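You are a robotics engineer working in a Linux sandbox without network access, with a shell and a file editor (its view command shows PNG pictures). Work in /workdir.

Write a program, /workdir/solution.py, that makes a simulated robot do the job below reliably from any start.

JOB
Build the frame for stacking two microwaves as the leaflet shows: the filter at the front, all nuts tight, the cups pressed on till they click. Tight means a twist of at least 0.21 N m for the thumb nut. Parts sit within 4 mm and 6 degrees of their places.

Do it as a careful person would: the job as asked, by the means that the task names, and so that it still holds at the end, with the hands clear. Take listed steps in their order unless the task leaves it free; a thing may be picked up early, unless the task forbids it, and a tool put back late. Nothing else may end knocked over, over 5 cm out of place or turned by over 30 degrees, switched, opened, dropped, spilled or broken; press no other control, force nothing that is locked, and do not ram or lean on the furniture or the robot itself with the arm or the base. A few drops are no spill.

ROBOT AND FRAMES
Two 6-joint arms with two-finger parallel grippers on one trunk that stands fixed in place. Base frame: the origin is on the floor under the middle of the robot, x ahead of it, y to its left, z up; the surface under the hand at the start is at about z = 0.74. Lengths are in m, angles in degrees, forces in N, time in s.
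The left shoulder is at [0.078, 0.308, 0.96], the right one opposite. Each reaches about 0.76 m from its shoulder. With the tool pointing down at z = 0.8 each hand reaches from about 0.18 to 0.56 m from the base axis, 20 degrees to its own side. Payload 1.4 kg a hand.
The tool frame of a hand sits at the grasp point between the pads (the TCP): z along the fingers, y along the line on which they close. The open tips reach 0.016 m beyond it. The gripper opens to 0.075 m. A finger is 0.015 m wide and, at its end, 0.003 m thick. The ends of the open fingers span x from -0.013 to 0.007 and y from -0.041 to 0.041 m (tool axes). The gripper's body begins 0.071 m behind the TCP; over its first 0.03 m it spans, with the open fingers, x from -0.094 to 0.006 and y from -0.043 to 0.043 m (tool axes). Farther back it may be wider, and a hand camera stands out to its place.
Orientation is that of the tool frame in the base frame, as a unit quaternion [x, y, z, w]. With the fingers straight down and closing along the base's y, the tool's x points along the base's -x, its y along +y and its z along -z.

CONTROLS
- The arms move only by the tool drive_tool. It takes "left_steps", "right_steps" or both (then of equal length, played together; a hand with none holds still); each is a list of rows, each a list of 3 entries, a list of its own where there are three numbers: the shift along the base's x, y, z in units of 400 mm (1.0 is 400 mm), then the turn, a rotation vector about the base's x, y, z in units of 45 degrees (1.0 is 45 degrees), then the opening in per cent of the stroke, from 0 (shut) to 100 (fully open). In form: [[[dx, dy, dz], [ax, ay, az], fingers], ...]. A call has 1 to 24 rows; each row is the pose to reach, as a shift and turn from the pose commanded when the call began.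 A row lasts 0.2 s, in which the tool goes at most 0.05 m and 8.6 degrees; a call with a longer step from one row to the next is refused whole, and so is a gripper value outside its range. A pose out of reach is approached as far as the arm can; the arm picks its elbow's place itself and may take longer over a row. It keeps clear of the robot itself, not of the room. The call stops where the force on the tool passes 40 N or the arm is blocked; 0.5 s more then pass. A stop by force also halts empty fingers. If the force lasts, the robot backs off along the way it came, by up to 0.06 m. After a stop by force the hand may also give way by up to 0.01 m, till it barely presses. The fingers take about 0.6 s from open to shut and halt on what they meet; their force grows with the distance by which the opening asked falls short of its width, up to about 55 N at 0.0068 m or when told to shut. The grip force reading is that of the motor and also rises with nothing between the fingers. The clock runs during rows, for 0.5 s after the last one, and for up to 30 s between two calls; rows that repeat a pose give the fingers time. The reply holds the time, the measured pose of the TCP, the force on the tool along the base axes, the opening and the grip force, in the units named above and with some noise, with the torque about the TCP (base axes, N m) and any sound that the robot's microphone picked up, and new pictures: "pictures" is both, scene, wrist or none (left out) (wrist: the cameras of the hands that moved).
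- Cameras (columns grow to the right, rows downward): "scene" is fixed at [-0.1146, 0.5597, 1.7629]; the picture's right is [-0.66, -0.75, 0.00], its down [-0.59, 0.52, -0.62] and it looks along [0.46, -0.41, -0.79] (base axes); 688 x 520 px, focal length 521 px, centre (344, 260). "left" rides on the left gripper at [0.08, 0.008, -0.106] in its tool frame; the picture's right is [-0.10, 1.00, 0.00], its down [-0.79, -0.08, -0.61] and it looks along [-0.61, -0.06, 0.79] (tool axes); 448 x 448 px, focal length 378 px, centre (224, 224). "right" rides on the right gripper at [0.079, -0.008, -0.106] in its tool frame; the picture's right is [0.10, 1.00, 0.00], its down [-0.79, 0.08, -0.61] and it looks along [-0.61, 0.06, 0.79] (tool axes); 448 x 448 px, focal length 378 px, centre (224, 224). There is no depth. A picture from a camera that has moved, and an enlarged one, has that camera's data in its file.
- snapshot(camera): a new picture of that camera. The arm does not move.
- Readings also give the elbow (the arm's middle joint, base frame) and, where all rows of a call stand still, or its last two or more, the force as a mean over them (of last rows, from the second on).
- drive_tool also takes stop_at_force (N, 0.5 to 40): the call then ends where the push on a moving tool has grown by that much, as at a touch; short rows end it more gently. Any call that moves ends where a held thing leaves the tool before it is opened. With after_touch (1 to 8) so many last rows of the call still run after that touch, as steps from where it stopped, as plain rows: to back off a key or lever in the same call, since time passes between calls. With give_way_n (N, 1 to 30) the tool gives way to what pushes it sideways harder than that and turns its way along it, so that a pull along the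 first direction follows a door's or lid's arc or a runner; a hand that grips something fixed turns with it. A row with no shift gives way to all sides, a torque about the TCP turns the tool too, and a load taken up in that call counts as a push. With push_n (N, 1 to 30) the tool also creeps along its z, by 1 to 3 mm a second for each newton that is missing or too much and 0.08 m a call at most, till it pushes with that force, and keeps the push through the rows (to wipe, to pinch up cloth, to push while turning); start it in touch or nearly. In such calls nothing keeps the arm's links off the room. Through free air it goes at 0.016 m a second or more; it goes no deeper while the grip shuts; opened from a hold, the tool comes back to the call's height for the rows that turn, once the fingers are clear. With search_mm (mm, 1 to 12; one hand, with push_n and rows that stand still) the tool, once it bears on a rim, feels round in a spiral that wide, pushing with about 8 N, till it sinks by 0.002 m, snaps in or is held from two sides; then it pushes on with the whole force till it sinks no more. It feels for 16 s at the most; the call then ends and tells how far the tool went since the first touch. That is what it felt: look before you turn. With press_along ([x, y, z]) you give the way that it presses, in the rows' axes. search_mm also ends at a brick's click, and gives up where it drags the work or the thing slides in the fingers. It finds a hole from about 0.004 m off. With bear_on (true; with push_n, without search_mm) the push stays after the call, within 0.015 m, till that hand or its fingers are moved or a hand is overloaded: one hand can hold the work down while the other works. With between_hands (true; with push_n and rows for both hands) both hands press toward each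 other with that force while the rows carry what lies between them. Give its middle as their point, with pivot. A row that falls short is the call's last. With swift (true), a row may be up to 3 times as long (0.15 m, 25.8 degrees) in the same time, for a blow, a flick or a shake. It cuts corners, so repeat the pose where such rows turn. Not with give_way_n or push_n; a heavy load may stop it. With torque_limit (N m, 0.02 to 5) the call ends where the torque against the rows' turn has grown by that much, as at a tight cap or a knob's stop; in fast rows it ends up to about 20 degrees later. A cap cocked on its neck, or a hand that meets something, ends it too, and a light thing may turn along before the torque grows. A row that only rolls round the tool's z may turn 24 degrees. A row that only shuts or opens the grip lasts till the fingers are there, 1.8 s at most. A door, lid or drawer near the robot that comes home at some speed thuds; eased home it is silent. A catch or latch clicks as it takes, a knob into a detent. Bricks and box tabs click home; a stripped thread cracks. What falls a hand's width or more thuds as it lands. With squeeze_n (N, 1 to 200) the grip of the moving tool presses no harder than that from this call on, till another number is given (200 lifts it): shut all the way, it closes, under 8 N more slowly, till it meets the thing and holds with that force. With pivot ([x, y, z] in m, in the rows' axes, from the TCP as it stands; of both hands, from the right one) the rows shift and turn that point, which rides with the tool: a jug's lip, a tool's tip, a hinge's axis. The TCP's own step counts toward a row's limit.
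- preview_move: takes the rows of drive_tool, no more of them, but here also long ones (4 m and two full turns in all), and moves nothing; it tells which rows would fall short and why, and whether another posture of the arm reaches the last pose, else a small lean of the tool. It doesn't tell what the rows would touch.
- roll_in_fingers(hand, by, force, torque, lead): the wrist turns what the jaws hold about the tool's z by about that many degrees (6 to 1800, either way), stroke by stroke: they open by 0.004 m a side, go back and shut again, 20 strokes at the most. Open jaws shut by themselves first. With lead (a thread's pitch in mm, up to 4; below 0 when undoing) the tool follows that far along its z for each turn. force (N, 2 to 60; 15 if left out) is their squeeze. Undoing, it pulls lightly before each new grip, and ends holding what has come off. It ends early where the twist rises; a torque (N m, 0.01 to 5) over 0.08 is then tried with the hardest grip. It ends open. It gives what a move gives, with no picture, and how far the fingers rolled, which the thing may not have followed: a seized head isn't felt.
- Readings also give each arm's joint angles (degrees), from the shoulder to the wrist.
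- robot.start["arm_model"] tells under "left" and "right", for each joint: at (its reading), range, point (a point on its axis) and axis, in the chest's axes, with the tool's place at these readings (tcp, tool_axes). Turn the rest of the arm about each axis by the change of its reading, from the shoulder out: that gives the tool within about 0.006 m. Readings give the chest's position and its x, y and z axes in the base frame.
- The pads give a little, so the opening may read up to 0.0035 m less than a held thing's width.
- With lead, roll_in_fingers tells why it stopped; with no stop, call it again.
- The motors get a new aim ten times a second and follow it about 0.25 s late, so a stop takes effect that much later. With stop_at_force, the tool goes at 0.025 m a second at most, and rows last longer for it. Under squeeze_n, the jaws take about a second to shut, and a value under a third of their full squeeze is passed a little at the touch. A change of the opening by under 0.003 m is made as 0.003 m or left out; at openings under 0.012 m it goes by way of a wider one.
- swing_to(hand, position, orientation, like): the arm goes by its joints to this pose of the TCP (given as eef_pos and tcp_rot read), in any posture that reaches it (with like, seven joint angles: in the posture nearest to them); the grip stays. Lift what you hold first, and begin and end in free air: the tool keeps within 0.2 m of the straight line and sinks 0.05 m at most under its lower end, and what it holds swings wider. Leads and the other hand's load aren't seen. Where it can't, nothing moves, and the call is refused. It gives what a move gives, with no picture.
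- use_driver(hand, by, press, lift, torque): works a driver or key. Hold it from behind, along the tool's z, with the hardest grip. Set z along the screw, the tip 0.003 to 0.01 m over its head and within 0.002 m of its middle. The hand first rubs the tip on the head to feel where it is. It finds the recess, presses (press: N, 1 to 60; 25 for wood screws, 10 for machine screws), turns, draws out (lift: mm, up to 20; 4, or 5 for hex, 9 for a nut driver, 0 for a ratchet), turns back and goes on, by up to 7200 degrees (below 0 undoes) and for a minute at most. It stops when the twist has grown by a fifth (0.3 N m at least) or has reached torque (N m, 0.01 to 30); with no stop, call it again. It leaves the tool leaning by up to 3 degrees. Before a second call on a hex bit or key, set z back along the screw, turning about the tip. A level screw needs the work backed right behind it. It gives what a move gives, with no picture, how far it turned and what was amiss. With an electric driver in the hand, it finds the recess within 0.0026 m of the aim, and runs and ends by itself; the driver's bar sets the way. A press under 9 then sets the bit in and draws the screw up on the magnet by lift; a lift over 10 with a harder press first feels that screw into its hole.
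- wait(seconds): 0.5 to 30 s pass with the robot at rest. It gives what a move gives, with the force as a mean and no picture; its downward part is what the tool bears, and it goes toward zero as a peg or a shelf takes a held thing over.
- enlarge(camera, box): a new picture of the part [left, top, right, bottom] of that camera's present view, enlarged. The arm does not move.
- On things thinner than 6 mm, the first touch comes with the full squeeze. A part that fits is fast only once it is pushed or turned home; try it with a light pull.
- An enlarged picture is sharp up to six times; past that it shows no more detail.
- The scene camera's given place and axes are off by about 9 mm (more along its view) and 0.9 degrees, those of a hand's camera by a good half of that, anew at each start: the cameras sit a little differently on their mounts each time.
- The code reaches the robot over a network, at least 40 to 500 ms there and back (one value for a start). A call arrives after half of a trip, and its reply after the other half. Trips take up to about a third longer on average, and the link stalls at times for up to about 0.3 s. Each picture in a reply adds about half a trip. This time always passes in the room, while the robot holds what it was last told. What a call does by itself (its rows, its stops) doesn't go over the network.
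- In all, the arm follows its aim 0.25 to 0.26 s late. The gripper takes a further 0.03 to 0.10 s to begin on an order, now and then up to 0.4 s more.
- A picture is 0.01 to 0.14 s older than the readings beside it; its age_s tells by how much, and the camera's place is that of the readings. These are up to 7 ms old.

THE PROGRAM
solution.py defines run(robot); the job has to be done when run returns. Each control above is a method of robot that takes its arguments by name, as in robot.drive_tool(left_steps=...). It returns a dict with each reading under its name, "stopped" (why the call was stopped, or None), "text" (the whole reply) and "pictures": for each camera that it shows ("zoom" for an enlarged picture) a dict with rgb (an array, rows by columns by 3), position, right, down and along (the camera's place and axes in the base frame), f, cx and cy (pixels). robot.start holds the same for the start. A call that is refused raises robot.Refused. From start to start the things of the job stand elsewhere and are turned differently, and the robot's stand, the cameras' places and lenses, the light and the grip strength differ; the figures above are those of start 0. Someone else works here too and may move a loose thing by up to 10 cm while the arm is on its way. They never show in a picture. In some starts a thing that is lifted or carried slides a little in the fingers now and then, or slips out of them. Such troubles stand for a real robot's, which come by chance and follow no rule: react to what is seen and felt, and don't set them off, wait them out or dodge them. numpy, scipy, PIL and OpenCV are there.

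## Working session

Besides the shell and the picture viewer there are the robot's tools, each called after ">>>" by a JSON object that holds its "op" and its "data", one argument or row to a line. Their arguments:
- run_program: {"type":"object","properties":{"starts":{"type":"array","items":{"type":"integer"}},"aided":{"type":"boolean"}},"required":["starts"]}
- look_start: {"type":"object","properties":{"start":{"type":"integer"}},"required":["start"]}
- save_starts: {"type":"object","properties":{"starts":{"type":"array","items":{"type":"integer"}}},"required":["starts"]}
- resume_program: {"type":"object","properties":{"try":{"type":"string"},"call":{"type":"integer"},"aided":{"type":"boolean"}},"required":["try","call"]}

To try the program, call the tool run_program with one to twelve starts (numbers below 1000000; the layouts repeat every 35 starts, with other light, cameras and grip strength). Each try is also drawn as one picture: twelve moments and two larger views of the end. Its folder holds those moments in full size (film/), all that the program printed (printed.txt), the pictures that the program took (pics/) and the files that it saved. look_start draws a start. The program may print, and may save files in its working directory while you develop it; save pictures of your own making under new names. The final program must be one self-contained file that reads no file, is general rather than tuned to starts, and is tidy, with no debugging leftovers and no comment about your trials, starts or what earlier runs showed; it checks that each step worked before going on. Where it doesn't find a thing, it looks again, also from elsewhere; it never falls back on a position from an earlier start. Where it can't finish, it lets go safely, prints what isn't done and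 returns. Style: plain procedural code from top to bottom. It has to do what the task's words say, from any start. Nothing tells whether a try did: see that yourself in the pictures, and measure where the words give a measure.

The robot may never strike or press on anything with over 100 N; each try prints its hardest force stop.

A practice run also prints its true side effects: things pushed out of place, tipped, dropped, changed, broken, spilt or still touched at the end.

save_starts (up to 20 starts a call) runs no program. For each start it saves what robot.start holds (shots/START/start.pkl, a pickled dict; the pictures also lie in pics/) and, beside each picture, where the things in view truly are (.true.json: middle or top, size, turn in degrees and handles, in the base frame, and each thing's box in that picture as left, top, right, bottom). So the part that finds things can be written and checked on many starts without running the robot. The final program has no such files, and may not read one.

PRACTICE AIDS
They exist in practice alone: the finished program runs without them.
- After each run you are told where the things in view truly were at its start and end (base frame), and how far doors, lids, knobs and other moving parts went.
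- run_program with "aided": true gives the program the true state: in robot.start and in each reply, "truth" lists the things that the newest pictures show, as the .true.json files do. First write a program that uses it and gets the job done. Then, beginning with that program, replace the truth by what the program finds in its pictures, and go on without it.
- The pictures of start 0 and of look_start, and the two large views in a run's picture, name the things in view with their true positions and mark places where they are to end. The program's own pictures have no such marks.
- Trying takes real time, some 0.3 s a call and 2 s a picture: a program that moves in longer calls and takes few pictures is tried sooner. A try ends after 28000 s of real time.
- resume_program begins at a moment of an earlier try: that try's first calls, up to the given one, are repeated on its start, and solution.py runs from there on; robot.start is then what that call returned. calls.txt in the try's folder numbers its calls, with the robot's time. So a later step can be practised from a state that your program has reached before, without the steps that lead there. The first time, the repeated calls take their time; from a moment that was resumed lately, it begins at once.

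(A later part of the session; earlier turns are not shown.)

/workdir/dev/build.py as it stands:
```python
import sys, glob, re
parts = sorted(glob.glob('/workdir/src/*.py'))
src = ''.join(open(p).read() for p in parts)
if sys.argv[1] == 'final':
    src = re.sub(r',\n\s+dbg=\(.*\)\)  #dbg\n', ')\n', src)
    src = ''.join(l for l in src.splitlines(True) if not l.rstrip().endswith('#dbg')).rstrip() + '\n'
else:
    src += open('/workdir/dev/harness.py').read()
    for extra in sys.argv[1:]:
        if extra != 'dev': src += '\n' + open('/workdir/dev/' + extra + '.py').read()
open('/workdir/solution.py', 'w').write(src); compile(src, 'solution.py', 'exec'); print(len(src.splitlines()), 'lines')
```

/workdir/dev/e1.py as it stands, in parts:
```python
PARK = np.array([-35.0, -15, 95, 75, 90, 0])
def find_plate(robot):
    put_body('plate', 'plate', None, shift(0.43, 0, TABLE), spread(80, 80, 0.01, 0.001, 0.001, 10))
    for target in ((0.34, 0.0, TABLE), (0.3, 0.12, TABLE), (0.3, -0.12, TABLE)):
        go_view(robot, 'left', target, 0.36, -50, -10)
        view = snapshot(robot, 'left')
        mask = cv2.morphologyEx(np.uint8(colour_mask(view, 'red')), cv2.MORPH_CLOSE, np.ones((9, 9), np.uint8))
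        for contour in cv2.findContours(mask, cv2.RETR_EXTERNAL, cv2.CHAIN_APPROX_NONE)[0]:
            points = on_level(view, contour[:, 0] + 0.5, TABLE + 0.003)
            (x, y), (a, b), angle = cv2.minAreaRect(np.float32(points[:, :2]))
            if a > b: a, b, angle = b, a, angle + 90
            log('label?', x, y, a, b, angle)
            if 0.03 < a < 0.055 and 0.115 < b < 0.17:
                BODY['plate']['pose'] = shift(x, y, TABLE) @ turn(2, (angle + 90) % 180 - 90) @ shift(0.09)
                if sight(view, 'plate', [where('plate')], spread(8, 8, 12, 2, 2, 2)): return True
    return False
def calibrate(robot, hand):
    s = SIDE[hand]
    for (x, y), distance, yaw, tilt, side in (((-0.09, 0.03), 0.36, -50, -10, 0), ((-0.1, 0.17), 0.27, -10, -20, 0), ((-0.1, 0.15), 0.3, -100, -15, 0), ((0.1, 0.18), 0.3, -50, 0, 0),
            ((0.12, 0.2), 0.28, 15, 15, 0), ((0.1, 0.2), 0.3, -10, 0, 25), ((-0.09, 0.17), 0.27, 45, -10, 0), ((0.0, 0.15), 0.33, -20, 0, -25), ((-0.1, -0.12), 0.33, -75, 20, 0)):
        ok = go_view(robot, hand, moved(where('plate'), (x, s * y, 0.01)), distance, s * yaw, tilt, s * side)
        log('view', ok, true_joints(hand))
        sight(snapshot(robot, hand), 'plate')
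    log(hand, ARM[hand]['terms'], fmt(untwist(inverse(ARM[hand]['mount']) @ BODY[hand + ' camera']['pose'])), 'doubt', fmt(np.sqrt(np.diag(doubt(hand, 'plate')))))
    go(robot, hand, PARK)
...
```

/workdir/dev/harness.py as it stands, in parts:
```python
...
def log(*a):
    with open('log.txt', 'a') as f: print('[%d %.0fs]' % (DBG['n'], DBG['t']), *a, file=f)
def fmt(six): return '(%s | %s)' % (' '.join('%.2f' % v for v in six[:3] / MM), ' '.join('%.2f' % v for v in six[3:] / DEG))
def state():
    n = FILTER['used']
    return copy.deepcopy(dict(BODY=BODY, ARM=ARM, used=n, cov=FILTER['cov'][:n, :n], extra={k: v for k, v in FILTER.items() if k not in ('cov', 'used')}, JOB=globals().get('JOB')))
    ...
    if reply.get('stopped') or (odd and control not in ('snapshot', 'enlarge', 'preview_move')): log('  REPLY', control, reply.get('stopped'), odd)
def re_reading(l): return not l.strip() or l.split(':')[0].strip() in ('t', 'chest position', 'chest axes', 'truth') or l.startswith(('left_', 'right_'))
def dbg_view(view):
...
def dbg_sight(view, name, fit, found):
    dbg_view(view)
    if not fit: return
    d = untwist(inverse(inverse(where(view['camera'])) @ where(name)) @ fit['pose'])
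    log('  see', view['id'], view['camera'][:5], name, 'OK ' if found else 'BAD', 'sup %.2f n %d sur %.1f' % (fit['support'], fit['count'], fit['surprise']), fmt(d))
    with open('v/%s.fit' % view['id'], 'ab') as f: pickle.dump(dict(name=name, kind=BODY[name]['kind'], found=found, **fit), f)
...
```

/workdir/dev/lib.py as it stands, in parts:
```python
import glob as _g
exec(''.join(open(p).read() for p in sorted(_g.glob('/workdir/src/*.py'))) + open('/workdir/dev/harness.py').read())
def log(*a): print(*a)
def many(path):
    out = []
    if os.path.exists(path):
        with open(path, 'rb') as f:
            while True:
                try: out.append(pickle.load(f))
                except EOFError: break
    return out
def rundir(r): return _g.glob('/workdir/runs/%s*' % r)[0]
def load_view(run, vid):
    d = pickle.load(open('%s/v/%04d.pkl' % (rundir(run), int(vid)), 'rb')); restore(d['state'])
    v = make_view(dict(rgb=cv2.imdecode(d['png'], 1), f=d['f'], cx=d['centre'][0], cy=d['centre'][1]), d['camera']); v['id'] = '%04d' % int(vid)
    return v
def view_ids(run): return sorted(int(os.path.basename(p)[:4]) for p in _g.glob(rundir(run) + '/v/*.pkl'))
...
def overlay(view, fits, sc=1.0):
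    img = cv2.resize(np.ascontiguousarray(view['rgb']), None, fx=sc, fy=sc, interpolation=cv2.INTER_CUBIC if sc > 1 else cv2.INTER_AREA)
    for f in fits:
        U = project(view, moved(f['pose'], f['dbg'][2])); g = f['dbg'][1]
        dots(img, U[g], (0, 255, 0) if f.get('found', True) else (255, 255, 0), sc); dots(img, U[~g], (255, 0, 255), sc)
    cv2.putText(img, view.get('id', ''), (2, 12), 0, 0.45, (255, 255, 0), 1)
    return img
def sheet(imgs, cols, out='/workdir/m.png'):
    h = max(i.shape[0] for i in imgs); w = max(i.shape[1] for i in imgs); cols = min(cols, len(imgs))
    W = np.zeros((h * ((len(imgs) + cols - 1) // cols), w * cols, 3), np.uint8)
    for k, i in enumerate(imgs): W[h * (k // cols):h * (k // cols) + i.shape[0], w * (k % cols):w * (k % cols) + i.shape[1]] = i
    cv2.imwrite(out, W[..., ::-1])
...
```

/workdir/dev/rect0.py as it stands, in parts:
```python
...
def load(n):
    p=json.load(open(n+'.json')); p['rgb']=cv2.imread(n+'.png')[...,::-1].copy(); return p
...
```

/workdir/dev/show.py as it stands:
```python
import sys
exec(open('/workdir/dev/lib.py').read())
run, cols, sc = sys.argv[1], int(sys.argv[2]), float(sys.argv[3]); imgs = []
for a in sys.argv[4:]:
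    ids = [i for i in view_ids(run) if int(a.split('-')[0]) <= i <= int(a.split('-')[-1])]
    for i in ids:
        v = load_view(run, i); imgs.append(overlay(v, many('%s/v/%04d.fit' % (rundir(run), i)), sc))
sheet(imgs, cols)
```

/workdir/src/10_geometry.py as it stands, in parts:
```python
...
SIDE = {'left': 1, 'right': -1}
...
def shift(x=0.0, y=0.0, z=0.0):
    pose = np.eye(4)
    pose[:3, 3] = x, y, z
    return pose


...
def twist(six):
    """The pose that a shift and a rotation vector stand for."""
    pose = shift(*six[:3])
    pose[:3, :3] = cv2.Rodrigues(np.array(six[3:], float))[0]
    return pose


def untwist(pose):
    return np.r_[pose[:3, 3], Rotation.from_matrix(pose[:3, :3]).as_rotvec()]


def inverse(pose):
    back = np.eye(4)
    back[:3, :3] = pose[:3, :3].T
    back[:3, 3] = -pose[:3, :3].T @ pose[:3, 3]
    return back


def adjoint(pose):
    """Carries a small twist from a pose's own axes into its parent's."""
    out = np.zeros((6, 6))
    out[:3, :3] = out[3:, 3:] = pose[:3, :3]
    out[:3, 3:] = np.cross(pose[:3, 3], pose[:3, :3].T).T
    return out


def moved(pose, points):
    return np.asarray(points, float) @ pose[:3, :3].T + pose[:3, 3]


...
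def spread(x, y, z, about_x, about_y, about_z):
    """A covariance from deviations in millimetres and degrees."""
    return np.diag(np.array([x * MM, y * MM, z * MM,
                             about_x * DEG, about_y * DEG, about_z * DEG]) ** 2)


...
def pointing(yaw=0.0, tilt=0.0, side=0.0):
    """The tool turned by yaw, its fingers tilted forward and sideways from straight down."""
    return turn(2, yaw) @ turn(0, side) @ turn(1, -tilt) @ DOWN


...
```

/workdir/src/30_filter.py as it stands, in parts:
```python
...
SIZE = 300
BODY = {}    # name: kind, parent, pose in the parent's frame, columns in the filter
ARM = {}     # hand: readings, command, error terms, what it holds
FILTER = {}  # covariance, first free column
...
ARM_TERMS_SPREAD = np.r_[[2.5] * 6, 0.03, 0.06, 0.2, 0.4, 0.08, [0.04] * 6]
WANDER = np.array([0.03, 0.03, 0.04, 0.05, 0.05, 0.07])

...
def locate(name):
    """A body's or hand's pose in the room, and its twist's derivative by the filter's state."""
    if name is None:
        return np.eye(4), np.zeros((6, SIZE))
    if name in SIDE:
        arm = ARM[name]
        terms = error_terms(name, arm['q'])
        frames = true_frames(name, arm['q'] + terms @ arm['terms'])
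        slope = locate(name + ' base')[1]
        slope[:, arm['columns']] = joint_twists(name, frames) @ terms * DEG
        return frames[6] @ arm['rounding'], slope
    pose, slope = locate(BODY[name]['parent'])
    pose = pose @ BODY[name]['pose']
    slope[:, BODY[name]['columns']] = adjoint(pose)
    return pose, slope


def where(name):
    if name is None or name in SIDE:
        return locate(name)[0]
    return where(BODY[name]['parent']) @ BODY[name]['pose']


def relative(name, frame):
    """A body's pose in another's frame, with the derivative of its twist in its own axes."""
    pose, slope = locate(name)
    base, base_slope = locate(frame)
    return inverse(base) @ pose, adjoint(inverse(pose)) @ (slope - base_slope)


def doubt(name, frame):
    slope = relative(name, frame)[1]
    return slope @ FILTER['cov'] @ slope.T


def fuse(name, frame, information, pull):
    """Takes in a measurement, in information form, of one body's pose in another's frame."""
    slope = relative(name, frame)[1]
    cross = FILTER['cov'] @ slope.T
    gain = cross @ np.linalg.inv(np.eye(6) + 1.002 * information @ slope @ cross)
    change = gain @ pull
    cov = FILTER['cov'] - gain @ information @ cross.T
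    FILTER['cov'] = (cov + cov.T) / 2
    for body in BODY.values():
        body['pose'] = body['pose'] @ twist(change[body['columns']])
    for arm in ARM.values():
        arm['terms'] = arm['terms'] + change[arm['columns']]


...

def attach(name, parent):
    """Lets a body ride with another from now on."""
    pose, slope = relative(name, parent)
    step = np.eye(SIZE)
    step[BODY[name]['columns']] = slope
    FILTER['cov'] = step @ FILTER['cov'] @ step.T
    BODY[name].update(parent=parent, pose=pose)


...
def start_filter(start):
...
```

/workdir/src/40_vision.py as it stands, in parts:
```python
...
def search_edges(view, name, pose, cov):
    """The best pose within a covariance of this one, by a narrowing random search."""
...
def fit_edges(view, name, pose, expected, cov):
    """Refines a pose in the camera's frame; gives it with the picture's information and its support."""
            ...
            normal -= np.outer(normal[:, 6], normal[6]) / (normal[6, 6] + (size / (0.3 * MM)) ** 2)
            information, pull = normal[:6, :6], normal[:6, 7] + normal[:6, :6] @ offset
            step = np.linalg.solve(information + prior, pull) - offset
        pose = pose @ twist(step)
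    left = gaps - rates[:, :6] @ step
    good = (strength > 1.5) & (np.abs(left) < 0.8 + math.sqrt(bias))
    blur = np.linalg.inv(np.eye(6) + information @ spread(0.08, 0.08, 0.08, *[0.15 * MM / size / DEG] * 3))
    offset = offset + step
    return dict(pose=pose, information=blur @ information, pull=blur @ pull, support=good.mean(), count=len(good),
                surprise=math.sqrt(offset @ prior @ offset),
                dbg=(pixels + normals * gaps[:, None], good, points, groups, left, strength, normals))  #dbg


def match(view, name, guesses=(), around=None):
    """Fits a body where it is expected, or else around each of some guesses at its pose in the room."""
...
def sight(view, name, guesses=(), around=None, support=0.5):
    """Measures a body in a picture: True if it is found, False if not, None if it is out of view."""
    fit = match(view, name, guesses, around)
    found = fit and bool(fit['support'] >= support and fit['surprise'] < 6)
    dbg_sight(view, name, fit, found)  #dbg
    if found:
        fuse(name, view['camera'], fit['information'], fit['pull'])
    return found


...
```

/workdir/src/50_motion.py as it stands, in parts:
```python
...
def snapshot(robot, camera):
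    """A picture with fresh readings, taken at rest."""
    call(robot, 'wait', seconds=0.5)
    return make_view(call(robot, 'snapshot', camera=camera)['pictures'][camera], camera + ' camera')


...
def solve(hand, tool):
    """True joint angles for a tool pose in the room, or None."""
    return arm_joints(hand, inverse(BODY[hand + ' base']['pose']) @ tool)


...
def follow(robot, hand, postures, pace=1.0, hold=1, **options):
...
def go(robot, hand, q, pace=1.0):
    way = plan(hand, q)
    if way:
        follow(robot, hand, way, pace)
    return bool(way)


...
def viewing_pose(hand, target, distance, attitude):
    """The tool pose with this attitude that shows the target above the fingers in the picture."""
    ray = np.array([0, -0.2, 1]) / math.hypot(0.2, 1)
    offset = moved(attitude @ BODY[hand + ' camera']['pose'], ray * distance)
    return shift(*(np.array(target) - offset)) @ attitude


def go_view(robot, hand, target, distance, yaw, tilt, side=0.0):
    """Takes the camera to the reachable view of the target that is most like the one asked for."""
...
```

```bash
cd /workdir; cut -c1-260 runs/011_start0/log.txt; python3 dev/show.py 011 5 0.6 0-30
```

```text
[1 2s]   REPLY drive_tool None ["right joints allow a turn about the tool's z of: [130.0, -120.0]"]
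[2 5s]   REPLY drive_tool None ["left joints allow a turn about the tool's z of: [110.0, -130.0]"]
[4 6s] label? 0.4086105227470398 -0.021532252430915833 0.03880016878247261 0.14397309720516205 2.374298334121704
[4 6s]   see 0004 left  plate OK  sup 1.00 n 174 sur 1.5 (-1.33 -0.57 3.46 | -3.78 -0.81 -1.45)
[5 8s]   REPLY drive_tool None ["left joints allow a turn about the tool's z of: [100.0, -140.0]"]
[5 8s] view True [ 36.2726  31.3819  68.902   82.0021  90.3078 -13.7175]
[7 9s]   see 0007 left  plate OK  sup 1.00 n 182 sur 1.4 (-0.27 -2.51 1.64 | -0.19 -0.37 -0.34)
[8 11s]   REPLY drive_tool None ["left joints allow a turn about the tool's z of: [130.0, -110.0]"]
[8 11s] view True [18.6499 37.8927 78.561  75.6298 88.6077  7.9489]
[10 12s]   see 0010 left  plate OK  sup 0.98 n 219 sur 2.1 (-3.95 3.87 1.00 | 0.03 -0.21 0.10)
[11 16s]   REPLY drive_tool None ["left joints allow a turn about the tool's z of: [50.0, -190.0]"]
[11 16s] view True [ 35.3575  30.9409  85.6994  71.9092 103.1584 -62.9853]
[13 17s]   see 0013 left  plate OK  sup 0.97 n 194 sur 1.6 (-4.51 1.29 -0.62 | 0.08 0.54 -0.13)
[14 19s]   REPLY drive_tool None ["left joints allow a turn about the tool's z of: [70.0, -170.0]"]
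[14 19s] view True [  7.8327  56.1585  38.7693  79.7101  85.376  -42.5293]
[16 20s]   see 0016 left  plate OK  sup 0.95 n 157 sur 3.8 (3.52 -3.92 0.63 | 0.13 0.34 0.21)
[17 23s]   REPLY drive_tool None ["left joints allow a turn about the tool's z of: [150.0, -90.0]"]
[17 23s] view True [13.5727 49.4987 58.7838 61.2231 96.984  28.097 ]
[19 24s]   see 0019 left  plate OK  sup 0.93 n 164 sur 3.5 (1.91 3.85 1.38 | -0.08 0.22 0.22)
[20 26s]   REPLY drive_tool None ["left joints allow a turn about the tool's z of: [130.0, -100.0]"]
[20 26s] view True [ 26.0011  61.399   35.912   82.4508 115.2125  14.4372]
[22 27s]   see 0022 left  plate OK  sup 0.93 n 126 sur 2.5 (-0.52 -0.46 -1.53 | 0.12 0.05 0.03)
[23 30s]   REPLY drive_tool None ["left joints allow a turn about the tool's z of: [180.0, -60.0]"]
[23 30s] view True [13.8486 30.0633 92.5358 64.6864 81.9284 57.7396]
[25 31s]   see 0025 left  plate OK  sup 0.96 n 182 sur 3.6 (1.37 0.34 -0.32 | 0.06 0.26 -0.03)
[26 34s]   REPLY drive_tool None ["left joints allow a turn about the tool's z of: [100.0, -140.0]"]
[26 34s] view True [  3.9578  45.1813  60.162   82.723   67.1228 -17.0566]
[28 35s]   see 0028 left  plate OK  sup 0.97 n 233 sur 4.9 (-2.76 0.89 -0.55 | -0.05 0.41 0.02)
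[29 38s]   REPLY drive_tool None ["left joints allow a turn about the tool's z of: [90.0, -150.0]"]
[29 38s] view True [ 49.2617  27.5077  87.9633  48.3056  80.8027 -23.4707]
[31 39s]   see 0031 left  plate OK  sup 0.97 n 212 sur 3.3 (0.77 0.00 1.43 | -0.20 -0.21 0.20)
[31 39s] left [ 5.3093  0.9001 -1.1719  3.387   1.613   1.0816  0.0454  0.1007  0.701   1.057  -0.0736  0.0131  0.0209  0.0128  0.0096 -0.0164 -0.0944] (-0.81 -1.41 -6.57 | 0.80 -0.09 -0.10) doubt (0.35 0.50 0.77 | 0.07 0.08 0.53)
[32 43s]   REPLY drive_tool None ["left joints allow a turn about the tool's z of: [120.0, -130.0]"]
[33 46s]   REPLY drive_tool None ["right joints allow a turn about the tool's z of: [140.0, -100.0]"]
[33 46s] view True [ 36.      22.2631  81.3027  78.9788  89.7025 -13.7   ]
[35 47s]   see 0035 right plate OK  sup 0.96 n 165 sur 3.4 (39.26 57.94 23.07 | 1.11 -3.23 7.40)
[36 49s]   REPLY drive_tool None ["right joints allow a turn about the tool's z of: [110.0, -130.0]"]
[36 49s] view True [19.1816 36.4613 79.9571 76.1616 88.0546  8.0994]
[38 50s]   see 0038 right plate OK  sup 0.95 n 211 sur 2.7 (-0.51 1.25 1.46 | 0.76 0.57 -0.00)
[39 53s]   REPLY drive_tool None ["right joints allow a turn about the tool's z of: [190.0, -50.0]"]
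[39 53s] view True [ 35.0342  28.9598  87.9394  70.6584 102.7936 -63.5995]
[41 54s]   see 0041 right plate OK  sup 0.97 n 187 sur 3.8 (6.42 1.56 -0.49 | -0.07 0.62 0.10)
[42 57s]   REPLY drive_tool None ["right joints allow a turn about the tool's z of: [170.0, -70.0]"]
[42 57s] view True [  8.3614  52.1288  46.5916  75.1032  85.1881 -42.1163]
[44 58s]   see 0044 right plate OK  sup 0.78 n 155 sur 5.7 (7.47 5.61 0.88 | 0.26 0.24 -0.15)
[45 61s]   REPLY drive_tool None ["right joints allow a turn about the tool's z of: [90.0, -150.0]"]
[45 61s] view True [13.598  45.2855 63.4057 59.4061 96.8731 27.9576]
[47 62s]   see 0047 right plate BAD sup 0.88 n 165 sur 6.3 (-1.50 -4.80 -3.86 | -1.05 0.20 -0.30)
[48 64s]   REPLY drive_tool None ["right joints allow a turn about the tool's z of: [100.0, -130.0]"]
[48 64s] view True [ 26.0958  56.6042  39.9637  82.3635 115.4558  14.3611]
[50 65s]   see 0050 right plate OK  sup 0.97 n 117 sur 4.4 (0.54 -3.27 -1.33 | -0.82 0.24 0.12)
[51 68s]   REPLY drive_tool None ["right joints allow a turn about the tool's z of: [60.0, -180.0]"]
[51 68s] view True [14.6413 28.1147 89.6513 68.5057 81.7643 57.9402]
[53 69s]   see 0053 right plate OK  sup 1.00 n 172 sur 2.7 (-0.64 -1.40 -1.71 | -0.27 0.19 -0.10)
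[54 71s]   REPLY drive_tool None ["right joints allow a turn about the tool's z of: [130.0, -110.0]"]
[54 71s] view True [-0.788  32.846  76.6464 73.0876 65.6149 -6.2336]
[56 72s]   see 0056 right plate OK  sup 0.93 n 221 sur 4.1 (-1.88 -1.85 -2.47 | -0.17 0.21 0.03)
[57 75s]   REPLY drive_tool None ["right joints allow a turn about the tool's z of: [150.0, -80.0]"]
[57 75s] view True [ 42.9198  26.8407  86.06    51.0664  79.0209 -29.5224]
[59 76s]   see 0059 right plate OK  sup 0.89 n 209 sur 5.1 (1.44 -2.70 -1.59 | -0.00 0.09 -0.10)
[59 76s] right [-0.1225  0.204  -0.6209  3.3398 -0.6054  1.9354  0.0079  0.0678  0.8209  1.0755 -0.1594  0.0451 -0.0385 -0.0277  0.0028 -0.0205 -0.0132] (3.26 -2.48 9.83 | 0.01 -0.05 0.32) doubt (0.39 0.54 0.76 | 0.07 0.08 0.53)
[60 80s]   REPLY drive_tool None ["right joints allow a turn about the tool's z of: [130.0, -120.0]"]
[60 80s] plate (481.63 5.69 740.00 | 0.00 -0.00 1.51) [{'name': 'stacking plate', 'centre': [0.495, 0.01, 0.781], 'size': [0.52, 0.32, 0.083], 'yaw': -89.0, 'tilt': 0, 'foot_top_z': [0.74, 0.823]}]
[61 81s] CHECKPOINT cal real 67
```

View /workdir/m.png

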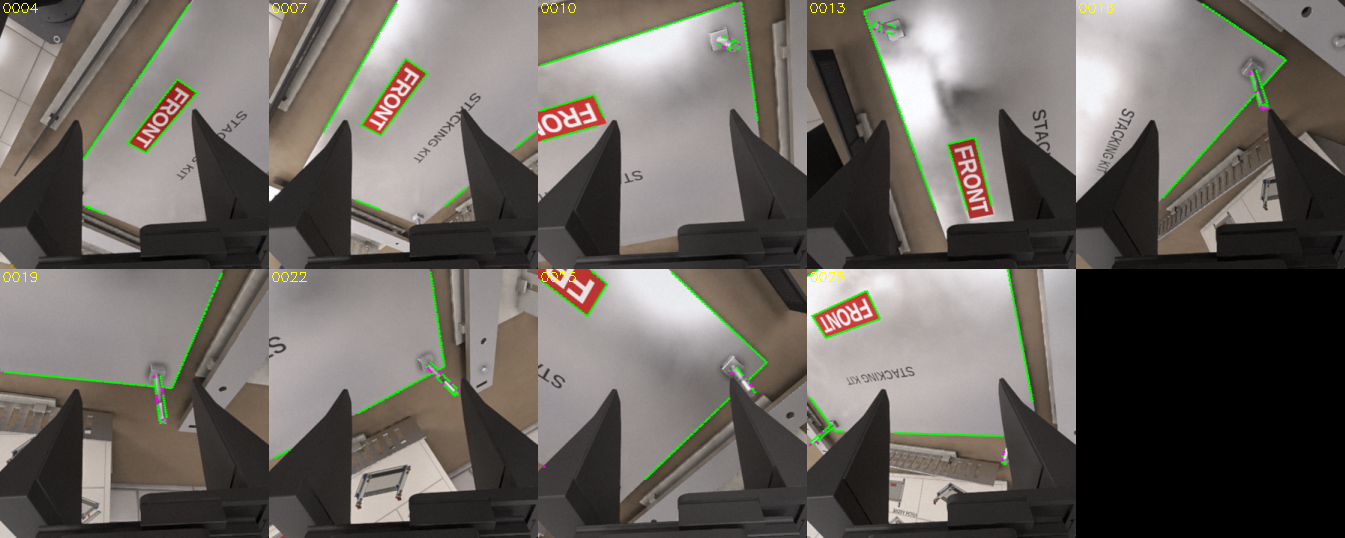

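```bash
cd /workdir
python3 - <<'EOF'
p='/workdir/src/30_filter.py'; s=open(p).read()
old=s[s.index("def fuse("):s.index("def attach(")]
new='''def fuse(name, frame, measured, information, pull=0.0):
    """Takes in a measured pose of one body in another's frame; gives how unlikely it was."""
    pose, slope = relative(name, frame)
    cross = FILTER['cov'] @ slope.T
    prior = slope @ cross
    blend = np.linalg.inv(np.eye(6) + 1.002 * information @ prior)
    step = blend @ (pull + information @ untwist(inverse(pose) @ measured))
    change = cross @ step
    cov = FILTER['cov'] - cross @ blend @ information @ cross.T
    FILTER['cov'] = (cov + cov.T) / 2
    for body in BODY.values():
        body['pose'] = body['pose'] @ twist(change[body['columns']])
    for arm in ARM.values():
        arm['terms'] = arm['terms'] + change[arm['columns']]
    return math.sqrt(step @ prior @ step)


def assume(name, frame, pose, cov):
    """Takes in that a body has about this pose in another's frame."""
    fuse(name, frame, pose, np.linalg.inv(cov))


'''
s=s.replace(old,new); open(p,'w').write(s)
p='/workdir/src/40_vision.py'; s=open(p).read()
s=s.replace("information=blur @ information, pull=blur @ pull,","information=blur @ information, pull=blur @ (pull - information @ offset),\n               ")
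s=s.replace("fuse(name, view['camera'], fit['information'], fit['pull'])","fuse(name, view['camera'], fit['pose'], fit['information'], fit['pull'])")
open(p,'w').write(s)
p='/workdir/dev/harness.py'; s=open(p).read()
s=s.replace("l.startswith(('left_', 'right_'))","l.startswith(('left_', 'right_')) or 'joints allow a turn' in l")
open(p,'w').write(s)
EOF
cat > dev/t_cal.py <<'EOF'
import sys
exec(open('/workdir/dev/lib.py').read())
run=sys.argv[1]; ids=view_ids(run)[:19]; S=[]
for i in ids:
    v=load_view(run,i)
    if i==ids[0]: cov0=FILTER['cov'].copy(); st0=state()
    old=many('%s/v/%04d.fit'%(rundir(run),i))[0]
    f=fit_edges(v,'plate',old['pose'],old['pose'],spread(5,5,5,1,1,1))
    h=v['camera'].split()[0]; S.append((h,{k:ARM[h][k] for k in('q','rounding','swung')},f))
import copy
def replay(verbose):
    FILTER['cov']=cov0.copy(); out=[]
    for h,a,f in S:
        ARM[h].update(a); w=slice(ARM[h]['columns'].stop-6,ARM[h]['columns'].stop)
        FILTER['cov'][w]=0; FILTER['cov'][:,w]=0; FILTER['cov'][w,w]=np.diag(WANDER**2); ARM[h]['terms'][-6:]=0
        d=untwist(inverse(relative('plate',h+' camera')[0])@f['pose'])
        out.append(fuse('plate',h+' camera',f['pose'],f['information'],f['pull']))
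        if verbose: print(h,'%.1f'%out[-1],fmt(d),fmt(np.sqrt(np.diag(np.linalg.inv(f['information'])))))
    print(np.round(out,1)); print('plate',fmt(untwist(where('plate'))))
    for h in SIDE: print(h,np.round(ARM[h]['terms'][:11],2),'cam',fmt(untwist(inverse(ARM[h]['mount'])@BODY[h+' camera']['pose'])),'base',fmt(untwist(inverse(shift(.06,.3*SIDE[h],.96))@BODY[h+' base']['pose']@shift(.06,.3*SIDE[h],.96))))
for k in range(3): replay(k==2)
EOF
python3 dev/t_cal.py 011; python3 - <<'EOF'
import pickle
d=pickle.load(open('/workdir/runs/006_start0/cal.pkl','rb'))
x=d[5] if isinstance(d,list) else d
print(type(d), x.keys() if hasattr(x,'keys') else [type(y) for y in x])
EOF
```

```text
[0.1 0.9 1.4 1.6 4.5 4.  3.1 4.5 5.1 3.4 3.6 4.  3.6 5.  6.3 2.1 1.7 4.1 4.3]
plate (478.97 2.60 740.00 | 0.00 -0.00 1.78)
left [-0.01  0.71 -1.15  3.53  1.66  0.66  0.06  0.09  0.8   1.11 -0.06] cam (-1.53 -0.94 -6.53 | 0.85 0.07 -0.40) base (-10.27 -7.62 -5.72 | -0.08 -1.45 0.01)
right [ 0.27  0.41 -1.48  4.3  -0.65  2.   -0.01  0.04  0.95  1.32 -0.14] cam (2.96 -2.93 10.08 | 0.09 -0.05 0.38) base (-2.93 -13.09 -11.12 | -0.13 -0.71 0.01)
[0.1 0.8 1.5 1.8 4.4 4.  3.1 4.4 5.1 3.5 3.5 3.9 3.7 4.5 5.5 2.1 1.6 4.3 4.4]
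plate (474.93 0.81 740.00 | 0.00 -0.00 2.25)
left [-0.45  0.73 -1.11  3.54  1.66  0.45  0.06  0.08  0.83  1.12 -0.06] cam (-2.02 -0.95 -6.51 | 0.85 0.22 -0.59) base (-16.62 -12.88 -5.74 | -0.07 -1.47 0.01)
right [ 0.77  0.72 -1.4   4.41 -0.65  1.85 -0.03 -0.02  1.1   1.43 -0.14] cam (3.30 -3.14 10.16 | 0.07 -0.17 0.51) base (-4.43 -18.58 -11.14 | -0.09 -0.77 0.02)
left 0.1 (-3.70 3.81 -1.55 | 0.16 0.08 0.11) (0.36 0.34 0.87 | 0.15 0.44 0.04)
left 0.8 (0.16 -1.73 0.43 | -0.15 -0.25 -0.23) (0.20 0.32 0.47 | 0.06 0.15 0.03)
left 1.5 (0.33 -0.55 2.29 | -0.17 -0.34 0.15) (0.16 0.17 0.38 | 0.10 0.08 0.02)
left 1.8 (-0.03 -2.92 0.06 | -0.13 0.38 -0.21) (0.16 0.17 0.44 | 0.09 0.11 0.03)
left 4.5 (4.01 -3.01 -2.09 | 0.46 0.49 0.30) (0.55 0.36 0.96 | 0.08 0.13 0.05)
left 4.1 (5.58 4.94 -0.41 | -0.02 0.73 0.38) (1.53 0.49 1.15 | 0.08 0.15 0.08)
left 3.2 (2.38 -0.51 -4.21 | 0.32 0.25 0.24) (1.99 0.77 1.61 | 0.09 0.17 0.10)
left 4.4 (2.38 0.57 0.18 | -0.12 0.33 0.04) (0.15 0.17 0.48 | 0.16 0.07 0.03)
left 5.1 (-2.73 1.56 0.66 | -0.11 0.31 0.07) (0.14 0.24 0.25 | 0.04 0.08 0.03)
left 3.5 (0.60 1.00 1.52 | -0.08 -0.31 0.22) (0.16 0.35 0.42 | 0.09 0.05 0.03)
right 3.5 (41.03 57.83 -0.41 | -0.22 -0.45 7.18) (0.22 0.17 0.43 | 0.09 0.12 0.03)
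right 3.9 (2.71 5.40 4.67 | 0.78 0.52 0.14) (0.17 0.17 0.40 | 0.10 0.09 0.02)
right 3.7 (3.64 1.73 0.28 | -0.05 0.82 0.00) (0.16 0.17 0.45 | 0.09 0.10 0.03)
right 4.3 (3.52 2.40 -3.46 | 0.05 0.85 0.03) (0.58 0.35 0.87 | 0.08 0.16 0.06)
right 5.3 (2.83 -5.16 -2.93 | -1.03 0.05 -0.42) (1.46 0.46 1.04 | 0.07 0.15 0.08)
right 2.1 (-1.39 0.70 0.59 | 0.21 0.18 -0.07) (1.90 0.78 1.52 | 0.08 0.15 0.08)
right 1.6 (0.66 0.36 -1.65 | -0.40 0.11 -0.12) (0.16 0.18 0.67 | 0.20 0.08 0.03)
right 4.4 (-2.42 -2.25 -1.51 | -0.11 0.24 0.14) (0.18 0.22 0.26 | 0.04 0.09 0.04)
right 4.4 (-1.30 -1.55 -4.03 | 0.17 0.49 -0.02) (0.15 0.38 0.46 | 0.10 0.06 0.03)
[0.1 0.8 1.5 1.8 4.5 4.1 3.2 4.4 5.1 3.5 3.5 3.9 3.7 4.3 5.3 2.1 1.6 4.4 4.4]
plate (470.94 -0.94 740.00 | 0.00 -0.00 2.73)
left [-0.92  0.74 -1.05  3.54  1.66  0.22  0.06  0.06  0.85  1.12 -0.06] cam (-2.55 -0.93 -6.50 | 0.85 0.36 -0.78) base (-22.96 -18.23 -5.74 | -0.06 -1.47 0.02)
right [ 1.24  0.89 -1.19  4.4  -0.64  1.68 -0.04 -0.07  1.19  1.49 -0.14] cam (3.68 -3.26 10.21 | 0.06 -0.28 0.65) base (-5.87 -23.85 -10.82 | -0.07 -0.80 0.02)
<class 'tuple'> [<class 'dict'>, <class 'list'>]
```

```bash
cd /workdir
python3 - <<'EOF'
p='/workdir/src/30_filter.py'; s=open(p).read()
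old=s[s.index("def fuse("):s.index("def assume(")]
new='''def correct(change):
    for body in BODY.values():
        body['pose'] = body['pose'] @ twist(change[body['columns']])
    for arm in ARM.values():
        arm['terms'] = arm['terms'] + change[arm['columns']]


def fuse(name, frame, measured, information, pull=0.0):
    """Takes in a measured pose of one body in another's frame."""
    pose, slope = relative(name, frame)
    cross = FILTER['cov'] @ slope.T
    gain = cross @ np.linalg.inv(np.eye(6) + 1.002 * information @ slope @ cross)
    cov = FILTER['cov'] - gain @ information @ cross.T
    FILTER['cov'] = (cov + cov.T) / 2
    correct(gain @ (pull + information @ untwist(inverse(pose) @ measured)))


def adjust(prior, sightings):
    """Solves for the state from a prior (covariance, poses, arm terms) and all plate sightings at once."""
    cov, poses, terms = prior
    now = {hand: {key: arm[key] for key in POSTURE} for hand, arm in ARM.items()}
    for _ in range(3):
        normal, gradient, back = np.zeros((SIZE, SIZE)), np.zeros(SIZE), np.zeros(SIZE)
        for name, pose in poses.items():
            back[BODY[name]['columns']] = untwist(inverse(BODY[name]['pose']) @ pose)
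        for hand, arm in ARM.items():
            back[arm['columns']] = terms[hand] - arm['terms']
        for hand, posture, fit in sightings:
            ARM[hand].update(posture)
            pose, slope = relative('plate', hand + ' camera')
            wander = slope[:, ARM[hand]['columns']][:, -6:] * WANDER
            slope[:, ARM[hand]['columns']][:, -6:] = 0
            blur = np.linalg.inv(np.eye(6) + fit['information'] @ wander @ wander.T)
            normal += slope.T @ blur @ fit['information'] @ slope
            gradient += slope.T @ blur @ (fit['pull'] + fit['information'] @ untwist(inverse(pose) @ fit['pose']))
        blend = np.linalg.inv(np.eye(SIZE) + cov @ normal)
        correct(blend @ (cov @ gradient + back))
    FILTER['cov'] = (blend @ cov + cov @ blend.T) / 2
    for hand, posture in now.items():
        ARM[hand].update(posture)


'''
s=s.replace(old,new).replace("WANDER = ","POSTURE = ('q', 'rounding', 'swung')\nWANDER = "); open(p,'w').write(s)
EOF
cat > dev/t_cal.py <<'EOF'
import sys
exec(open('/workdir/dev/lib.py').read())
run=sys.argv[1]; ids=view_ids(run)[:19]; S=[]
for i in ids:
    v=load_view(run,i)
    if i==ids[0]: prior=(FILTER['cov'].copy(),{n:b['pose'] for n,b in BODY.items()},{h:a['terms'].copy() for h,a in ARM.items()})
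    old=many('%s/v/%04d.fit'%(rundir(run),i))[0]
    f=fit_edges(v,'plate',old['pose'],old['pose'],spread(5,5,5,1,1,1))
    h=v['camera'].split()[0]; S.append((h,{k:ARM[h][k] for k in POSTURE},f))
adjust(prior,S); adjust(prior,S)
for h,a,f in S:
    ARM[h].update(a); pose,slope=relative('plate',h+' camera')
    C=np.linalg.inv(f['information']); d=untwist(inverse(pose)@f['pose'])+C@f['pull']
    w=slope[:, ARM[h]['columns']][:, -6:] * WANDER
    A=adjoint(relative('plate',h)[0])
    print(h,np.round(a['q']),'%.1f'%np.sqrt(d@np.linalg.solve(C+w@w.T,d)),fmt(A@d),fmt(np.sqrt(np.diag(A@C@A.T))))
print('plate',fmt(untwist(where('plate'))))
for h in SIDE: print(h,np.round(ARM[h]['terms'][:11],2),'cam',fmt(untwist(inverse(ARM[h]['mount'])@BODY[h+' camera']['pose'])),'base',fmt(untwist(inverse(shift(.06,.3*SIDE[h],.96))@BODY[h+' base']['pose']@shift(.06,.3*SIDE[h],.96))))
EOF
python3 dev/t_cal.py 011; python3 - <<'EOF'
import pickle
d=pickle.load(open('/workdir/runs/006_start0/cal.pkl','rb'))
x=d[1][5]; print(type(x), x.keys() if hasattr(x,'keys') else [type(y) for y in x])
for x in d[1][:26:5]:
    r=[y for y in (x.values() if hasattr(x,'keys') else x) if isinstance(y,dict) and 'chest axes' in y]
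    if r: print(r[0]['chest position'], r[0]['chest axes'], r[0]['left_joint angles'])
EOF
```

```text
left [45. 27. 76. 79. 89. -5.] 2.5 (0.35 -0.14 0.81 | -0.00 0.12 -0.08) (0.96 1.30 1.41 | 0.34 0.31 0.05)
left [ 36.  31.  68.  79.  88. -14.] 2.4 (0.39 -0.70 1.30 | -0.10 -0.12 0.12) (0.38 0.55 0.73 | 0.11 0.11 0.03)
left [18. 37. 78. 73. 86.  8.] 7.4 (1.26 -0.48 0.44 | 0.01 -0.43 0.00) (0.25 0.27 0.40 | 0.10 0.07 0.03)
left [ 35.  30.  85.  69. 101. -64.] 4.8 (-0.75 1.36 -0.25 | 0.33 -0.01 0.30) (0.26 0.31 0.43 | 0.10 0.09 0.04)
left [  8.  56.  39.  76.  83. -44.] 5.7 (-2.20 1.04 1.95 | 0.04 0.45 -0.15) (0.49 0.35 0.89 | 0.12 0.10 0.04)
left [12. 48. 61. 57. 95. 27.] 3.4 (-3.93 0.13 3.63 | -0.28 0.37 -0.07) (1.36 0.27 1.44 | 0.12 0.14 0.05)
left [ 24.  59.  37.  79. 114.  13.] 3.0 (-4.17 0.13 3.76 | -0.19 0.43 0.05) (1.73 0.40 2.07 | 0.08 0.19 0.04)
left [11. 28. 94. 61. 80. 56.] 3.7 (-0.94 -0.68 -0.50 | 0.05 0.10 -0.02) (0.40 0.35 0.31 | 0.11 0.14 0.04)
left [ -2.  44.  61.  79.  65. -18.] 3.3 (0.43 0.22 -0.44 | 0.10 0.19 -0.18) (0.40 0.24 0.32 | 0.05 0.08 0.03)
left [ 44.  26.  89.  45.  79. -25.] 3.1 (-0.27 0.31 -0.69 | -0.13 -0.13 -0.10) (0.34 0.22 0.45 | 0.05 0.09 0.03)
right [ 36.  22.  81.  79.  90. -14.] 6.1 (1.45 2.49 0.78 | 0.50 -0.17 0.15) (0.38 0.49 0.43 | 0.12 0.09 0.04)
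right [21. 36. 76. 76. 89.  6.] 4.6 (-0.08 -0.64 -0.03 | -0.46 0.10 -0.18) (0.29 0.31 0.40 | 0.11 0.08 0.03)
right [ 36.  29.  84.  71. 103. -66.] 4.7 (-0.17 0.50 -1.41 | 0.39 0.11 0.01) (0.28 0.30 0.44 | 0.09 0.09 0.04)
right [  9.  54.  40.  76.  85. -45.] 7.6 (-3.93 -3.10 5.21 | -0.57 0.23 -0.08) (0.55 0.52 0.83 | 0.15 0.10 0.04)
right [16. 46. 61. 56. 97. 26.] 3.6 (-2.82 0.19 2.37 | 0.34 0.03 0.11) (1.29 0.31 1.32 | 0.12 0.13 0.06)
right [ 28.  58.  38.  79. 116.  13.] 1.6 (-2.12 -0.54 2.09 | 0.03 0.20 -0.05) (1.60 0.43 2.02 | 0.08 0.16 0.04)
right [15. 29. 89. 65. 82. 56.] 2.6 (0.50 1.25 -0.39 | 0.17 -0.23 0.12) (0.47 0.52 0.34 | 0.14 0.15 0.05)
right [-0. 34. 76. 70. 66. -8.] 3.0 (-0.03 -0.73 0.02 | -0.02 0.19 -0.06) (0.40 0.24 0.33 | 0.04 0.09 0.04)
right [ 44.  27.  85.  48.  80. -31.] 4.0 (0.69 -0.70 1.38 | -0.17 -0.18 0.13) (0.38 0.26 0.51 | 0.06 0.10 0.03)
plate (484.56 11.74 740.00 | 0.00 0.00 1.41)
left [ 0.33  0.77 -1.11  3.22  1.83  1.03  0.05  0.13  0.83  0.88 -0.06] cam (-0.87 -0.54 -6.99 | 0.88 -0.18 -0.10) base (0.03 1.75 -4.78 | -0.21 -1.31 -0.01)
right [-0.05  0.79 -1.03  3.35 -0.59  2.4  -0.    0.06  0.98  1.27 -0.16] cam (2.13 -3.21 10.38 | 0.08 0.18 0.09) base (0.10 -1.81 -5.57 | -0.05 -0.79 -0.00)
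<class 'dict'> dict_keys(['h', 'pic', 'q', 'pose', 'cmd', 'f'])
```

```bash
cd /workdir
cat > dev/t2.py <<'EOF'
exec(open('/workdir/dev/lib.py').read())
imgs=[]
for i in (10,16,19,38,44):
    v=load_view('011',i); old=many('%s/v/%04d.fit'%(rundir('011'),i))[0]
    f=fit_edges(v,'plate',old['pose'],old['pose'],spread(5,5,5,1,1,1))
    U,good,P,G,left,st,N=f['dbg']
    print(i,' '.join('%d:n%d %.2f±%.2f s%d'%(g,(G==g).sum(),np.median(left[G==g]),left[G==g].std(),np.median(st[G==g])) for g in np.unique(G)))
    if i in (10,16,19):
        sel=G>=500; c=U[sel].mean(0)+[0,-10]; x,y=np.clip(c-55,0,338).astype(int)
        imgs.append(overlay(v,[f],4)[y*4:y*4+440,x*4:x*4+440])
sheet(imgs,3)
EOF
python3 dev/t2.py; sed -n 1,40p dev/cal1.py | cut -c1-220
```

```text
10 2:n50 0.01±0.17 s23 3:n85 0.25±0.09 s42 5:n24 0.50±0.05 s34 6:n10 0.16±0.06 s35 7:n23 0.48±0.05 s32 9:n11 -0.16±0.38 s11 502:n7 -0.19±0.48 s11 503:n7 -0.16±1.22 s11
16 1:n75 -0.17±0.17 s20 2:n43 -0.09±0.15 s27 11:n8 0.88±0.26 s14 506:n16 -0.56±0.57 s8 507:n15 -0.11±0.63 s21
19 1:n67 -0.09±0.11 s17 2:n53 0.21±0.11 s26 11:n7 0.29±0.63 s14 506:n18 0.17±0.89 s6 507:n19 0.40±0.89 s20
38 0:n44 0.01±0.56 s22 3:n86 0.33±0.13 s33 4:n10 0.22±0.07 s25 5:n23 0.53±0.04 s24 7:n22 0.20±0.09 s24 8:n12 -0.06±0.51 s4 500:n7 0.12±0.78 s6 501:n8 -0.11±1.11 s4
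44 0:n44 -0.08±0.24 s21 1:n72 -0.14±0.14 s12 10:n6 -0.47±0.91 s14 504:n15 -0.37±0.31 s17 505:n16 -0.89±1.58 s0
exec(open('/workdir/dev/base1.py').read()); exec(open('/workdir/dev/vis0.py').read())
from scipy.optimize import least_squares
run=sys.argv[1]
W,D,TH=pickle.load(open(f'/tmp/{run}.pkl','rb'))
MASK={}
for h in SIDE:
    mx=np.percentile([d['pic']['rgb'].max(2) for d in D if d['h']==h],80,axis=0)
    MASK[h]=cv2.dilate((mx<100).astype(np.uint8),np.ones((9,9)))==0
def mk(g): 
    return dict(lines=rect(0,0,0.003,g[4],g[5])+rect(g[0],g[1],0.003,g[2],g[3]),cyl=[(x,y,0.011,0.08,g[8]) for x in (-g[6],g[6]) for y in (-g[7],g[7])])
g=np.array([-0.09,0,0.02,0.07,.16,.26,.13,.23,0.004])
def dP(F):
    K=F['K']; P=F['P']; G=np.zeros((len(K),3,9))
    lab=(K>=4)&(K<8); G[lab,0,0]=1; G[lab,1,1]=1
    G[K==5,0,2]=1; G[K==7,0,2]=-1; G[K==4,1,3]=-1; G[K==6,1,3]=1
    c=K>=100; G[c,0,6]=np.sign(P[c,0]); G[c,1,7]=np.sign(P[c,1])
    return G
for it in range(4):
    model=mk(g); H=np.eye(11)*1e2; b=np.zeros(11); rs=[]
    for d in D:
        C=np.diag([0.006**2]*3+[0.02**2]*3)
        F=d['fit']=fit(d['pic'],model,d['fit']['M'],C,prep(d['pic']),MASK[d['h']],levels=(10,4,3) if it<2 else (4,3))
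        X=xf(F['M'],F['P']); n=F['n']; f=d['pic']['f']
        gg=np.c_[n*f/X[:,2:], -(n*X[:,:2]).sum(1)*f/X[:,2]**2]
        J=np.c_[gg,np.cross(X,gg)]; x=X[:,:2]/X[:,2:]
        Jg=np.c_[np.einsum('ni,ij,njk->nk',gg,F['M'][:3,:3],dP(F)),(x*n).sum(1)*f*0,(x*n).sum(1)*f*(x**2).sum(1)]
        w=F['w']; A=(J.T*w)@J+inv(C)*.25; B=(J.T*w)@Jg
        H+=(Jg.T*w)@Jg-B.T@inv(A)@B; b+=(Jg.T*w)@F['res']; rs.append(F['res'][w>0.1])
    x=np.linalg.solve(H,b); g+=x[:9]; print(g,x[9:],np.median(np.abs(np.concatenate(rs)))*1.48)
pickle.dump((W,D,TH),open(f'/tmp/{run}b.pkl','wb'))
```

View /workdir/m.png

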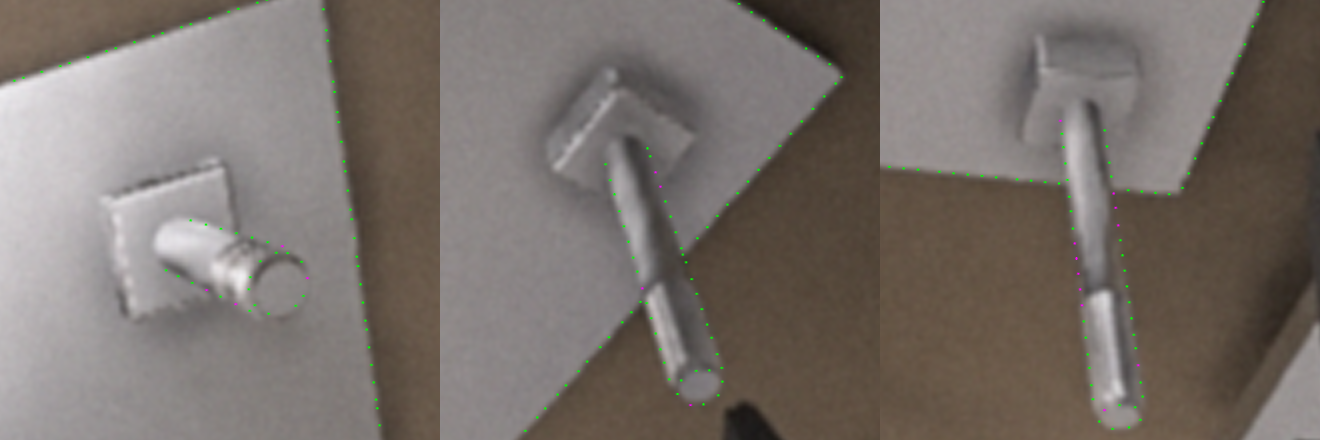

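```bash
cd /workdir
python3 - <<'EOF'
p='/workdir/dev/e1.py'; s=open(p).read()
s=s[:s.index("def calibrate")].replace("                if sight(view, 'plate', [where('plate')], spread(8, 8, 12, 2, 2, 2)): return True","                if plate_sighting(view, 'left', [where('plate')]): return True")
s=s.replace("    for target in ((0.34","    FILTER.update(sightings=[], prior=(FILTER['cov'].copy(), {n: b['pose'] for n, b in BODY.items()}, {h: a['terms'].copy() for h, a in ARM.items()}))\n    for target in ((0.34")
s+='''def plate_sighting(view, hand, guesses=()):
    fit = match(view, 'plate', guesses, spread(8, 8, 12, 2, 2, 2))
    found = fit and fit['support'] > 0.6
    dbg_sight(view, 'plate', fit, found)
    if found:
        FILTER['sightings'].append((hand, {key: ARM[hand][key] for key in POSTURE}, fit))
        adjust(FILTER['prior'], FILTER['sightings'])
    return found
def calibrate(robot, hand, count=99):
    s = SIDE[hand]
    for (x, y), distance, yaw, tilt, side in (((-0.09, 0.03), 0.36, -50, -10, 0), ((-0.1, 0.17), 0.27, -10, -20, 0), ((-0.1, 0.15), 0.3, -100, -15, 0), ((0.1, 0.18), 0.3, -50, 0, 0),
            ((0.12, 0.2), 0.28, 15, 15, 0), ((0.1, 0.2), 0.3, -10, 0, 25), ((-0.09, 0.17), 0.27, 45, -10, 0), ((0.0, 0.15), 0.33, -20, 0, -25), ((-0.1, -0.12), 0.33, -75, 20, 0))[:count]:
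        go_view(robot, hand, moved(where('plate'), (x, s * y, 0.01)), distance, s * yaw, tilt, s * side)
        plate_sighting(snapshot(robot, hand), hand)
    log(hand, ARM[hand]['terms'], fmt(untwist(inverse(ARM[hand]['mount']) @ BODY[hand + ' camera']['pose'])), 'doubt', fmt(np.sqrt(np.diag(doubt(hand, 'plate')))))
'''
open('/workdir/dev/cal.py','w').write(s)
EOF
cat > dev/e2.py <<'EOF'
def run(robot):
    start_filter(robot.start)
    go(robot, 'right', PARK)
    assert find_plate(robot)
    D = []
    for hand in SIDE:
        calibrate(robot, hand, 4); s = SIDE[hand]
        def rec(tag, q):
            follow(robot, hand, [q], hold=2); v = snapshot(robot, hand)
            cam = where(v['camera']); e = inverse(cam) @ where('plate'); C = spread(4, 4, 4, 0.7, 0.7, 0.7)
            f = fit_edges(v, 'plate', search_edges(v, 'plate', e, C), e, C * 25)
            dbg_sight(v, 'plate', f, True)
            if f: D.append((hand, tag, {k: ARM[hand][k] for k in POSTURE}, f))
        target = moved(where('plate'), (-0.1, s * 0.13, 0))
        P = lambda yaw, tilt, side: solve(hand, viewing_pose(hand, target, 0.3, pointing(s * yaw, tilt, s * side)))
        q0 = P(-25, -8, 0); go(robot, hand, q0)
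        for a in (-24, -14, -8, -4, -2, 0, 2, 4, 8, 14, 24, 8, 4, 2, 0, -2, -4, -8): rec('side', P(-25, -12, a))
        for a in (-26, -18, -12, -8, -4, 0, 4, 8, 14, 22, 32, 8, 4, 0, -4, -8, -12, -18): rec('tilt', P(-25, a, 10))
        q0 = P(-25, -12, 10)
        for j in (0, 5, 1, 2):
            for a in (-3, -1, 0, 1, 3, 1, 0, -1): rec('j%d' % j, q0 + np.eye(6)[j] * a)
        go(robot, hand, PARK)
    pickle.dump((state(), D), open('d.pkl', 'wb'))
EOF
python3 dev/build.py cal e2
```

```text
1021 lines
```

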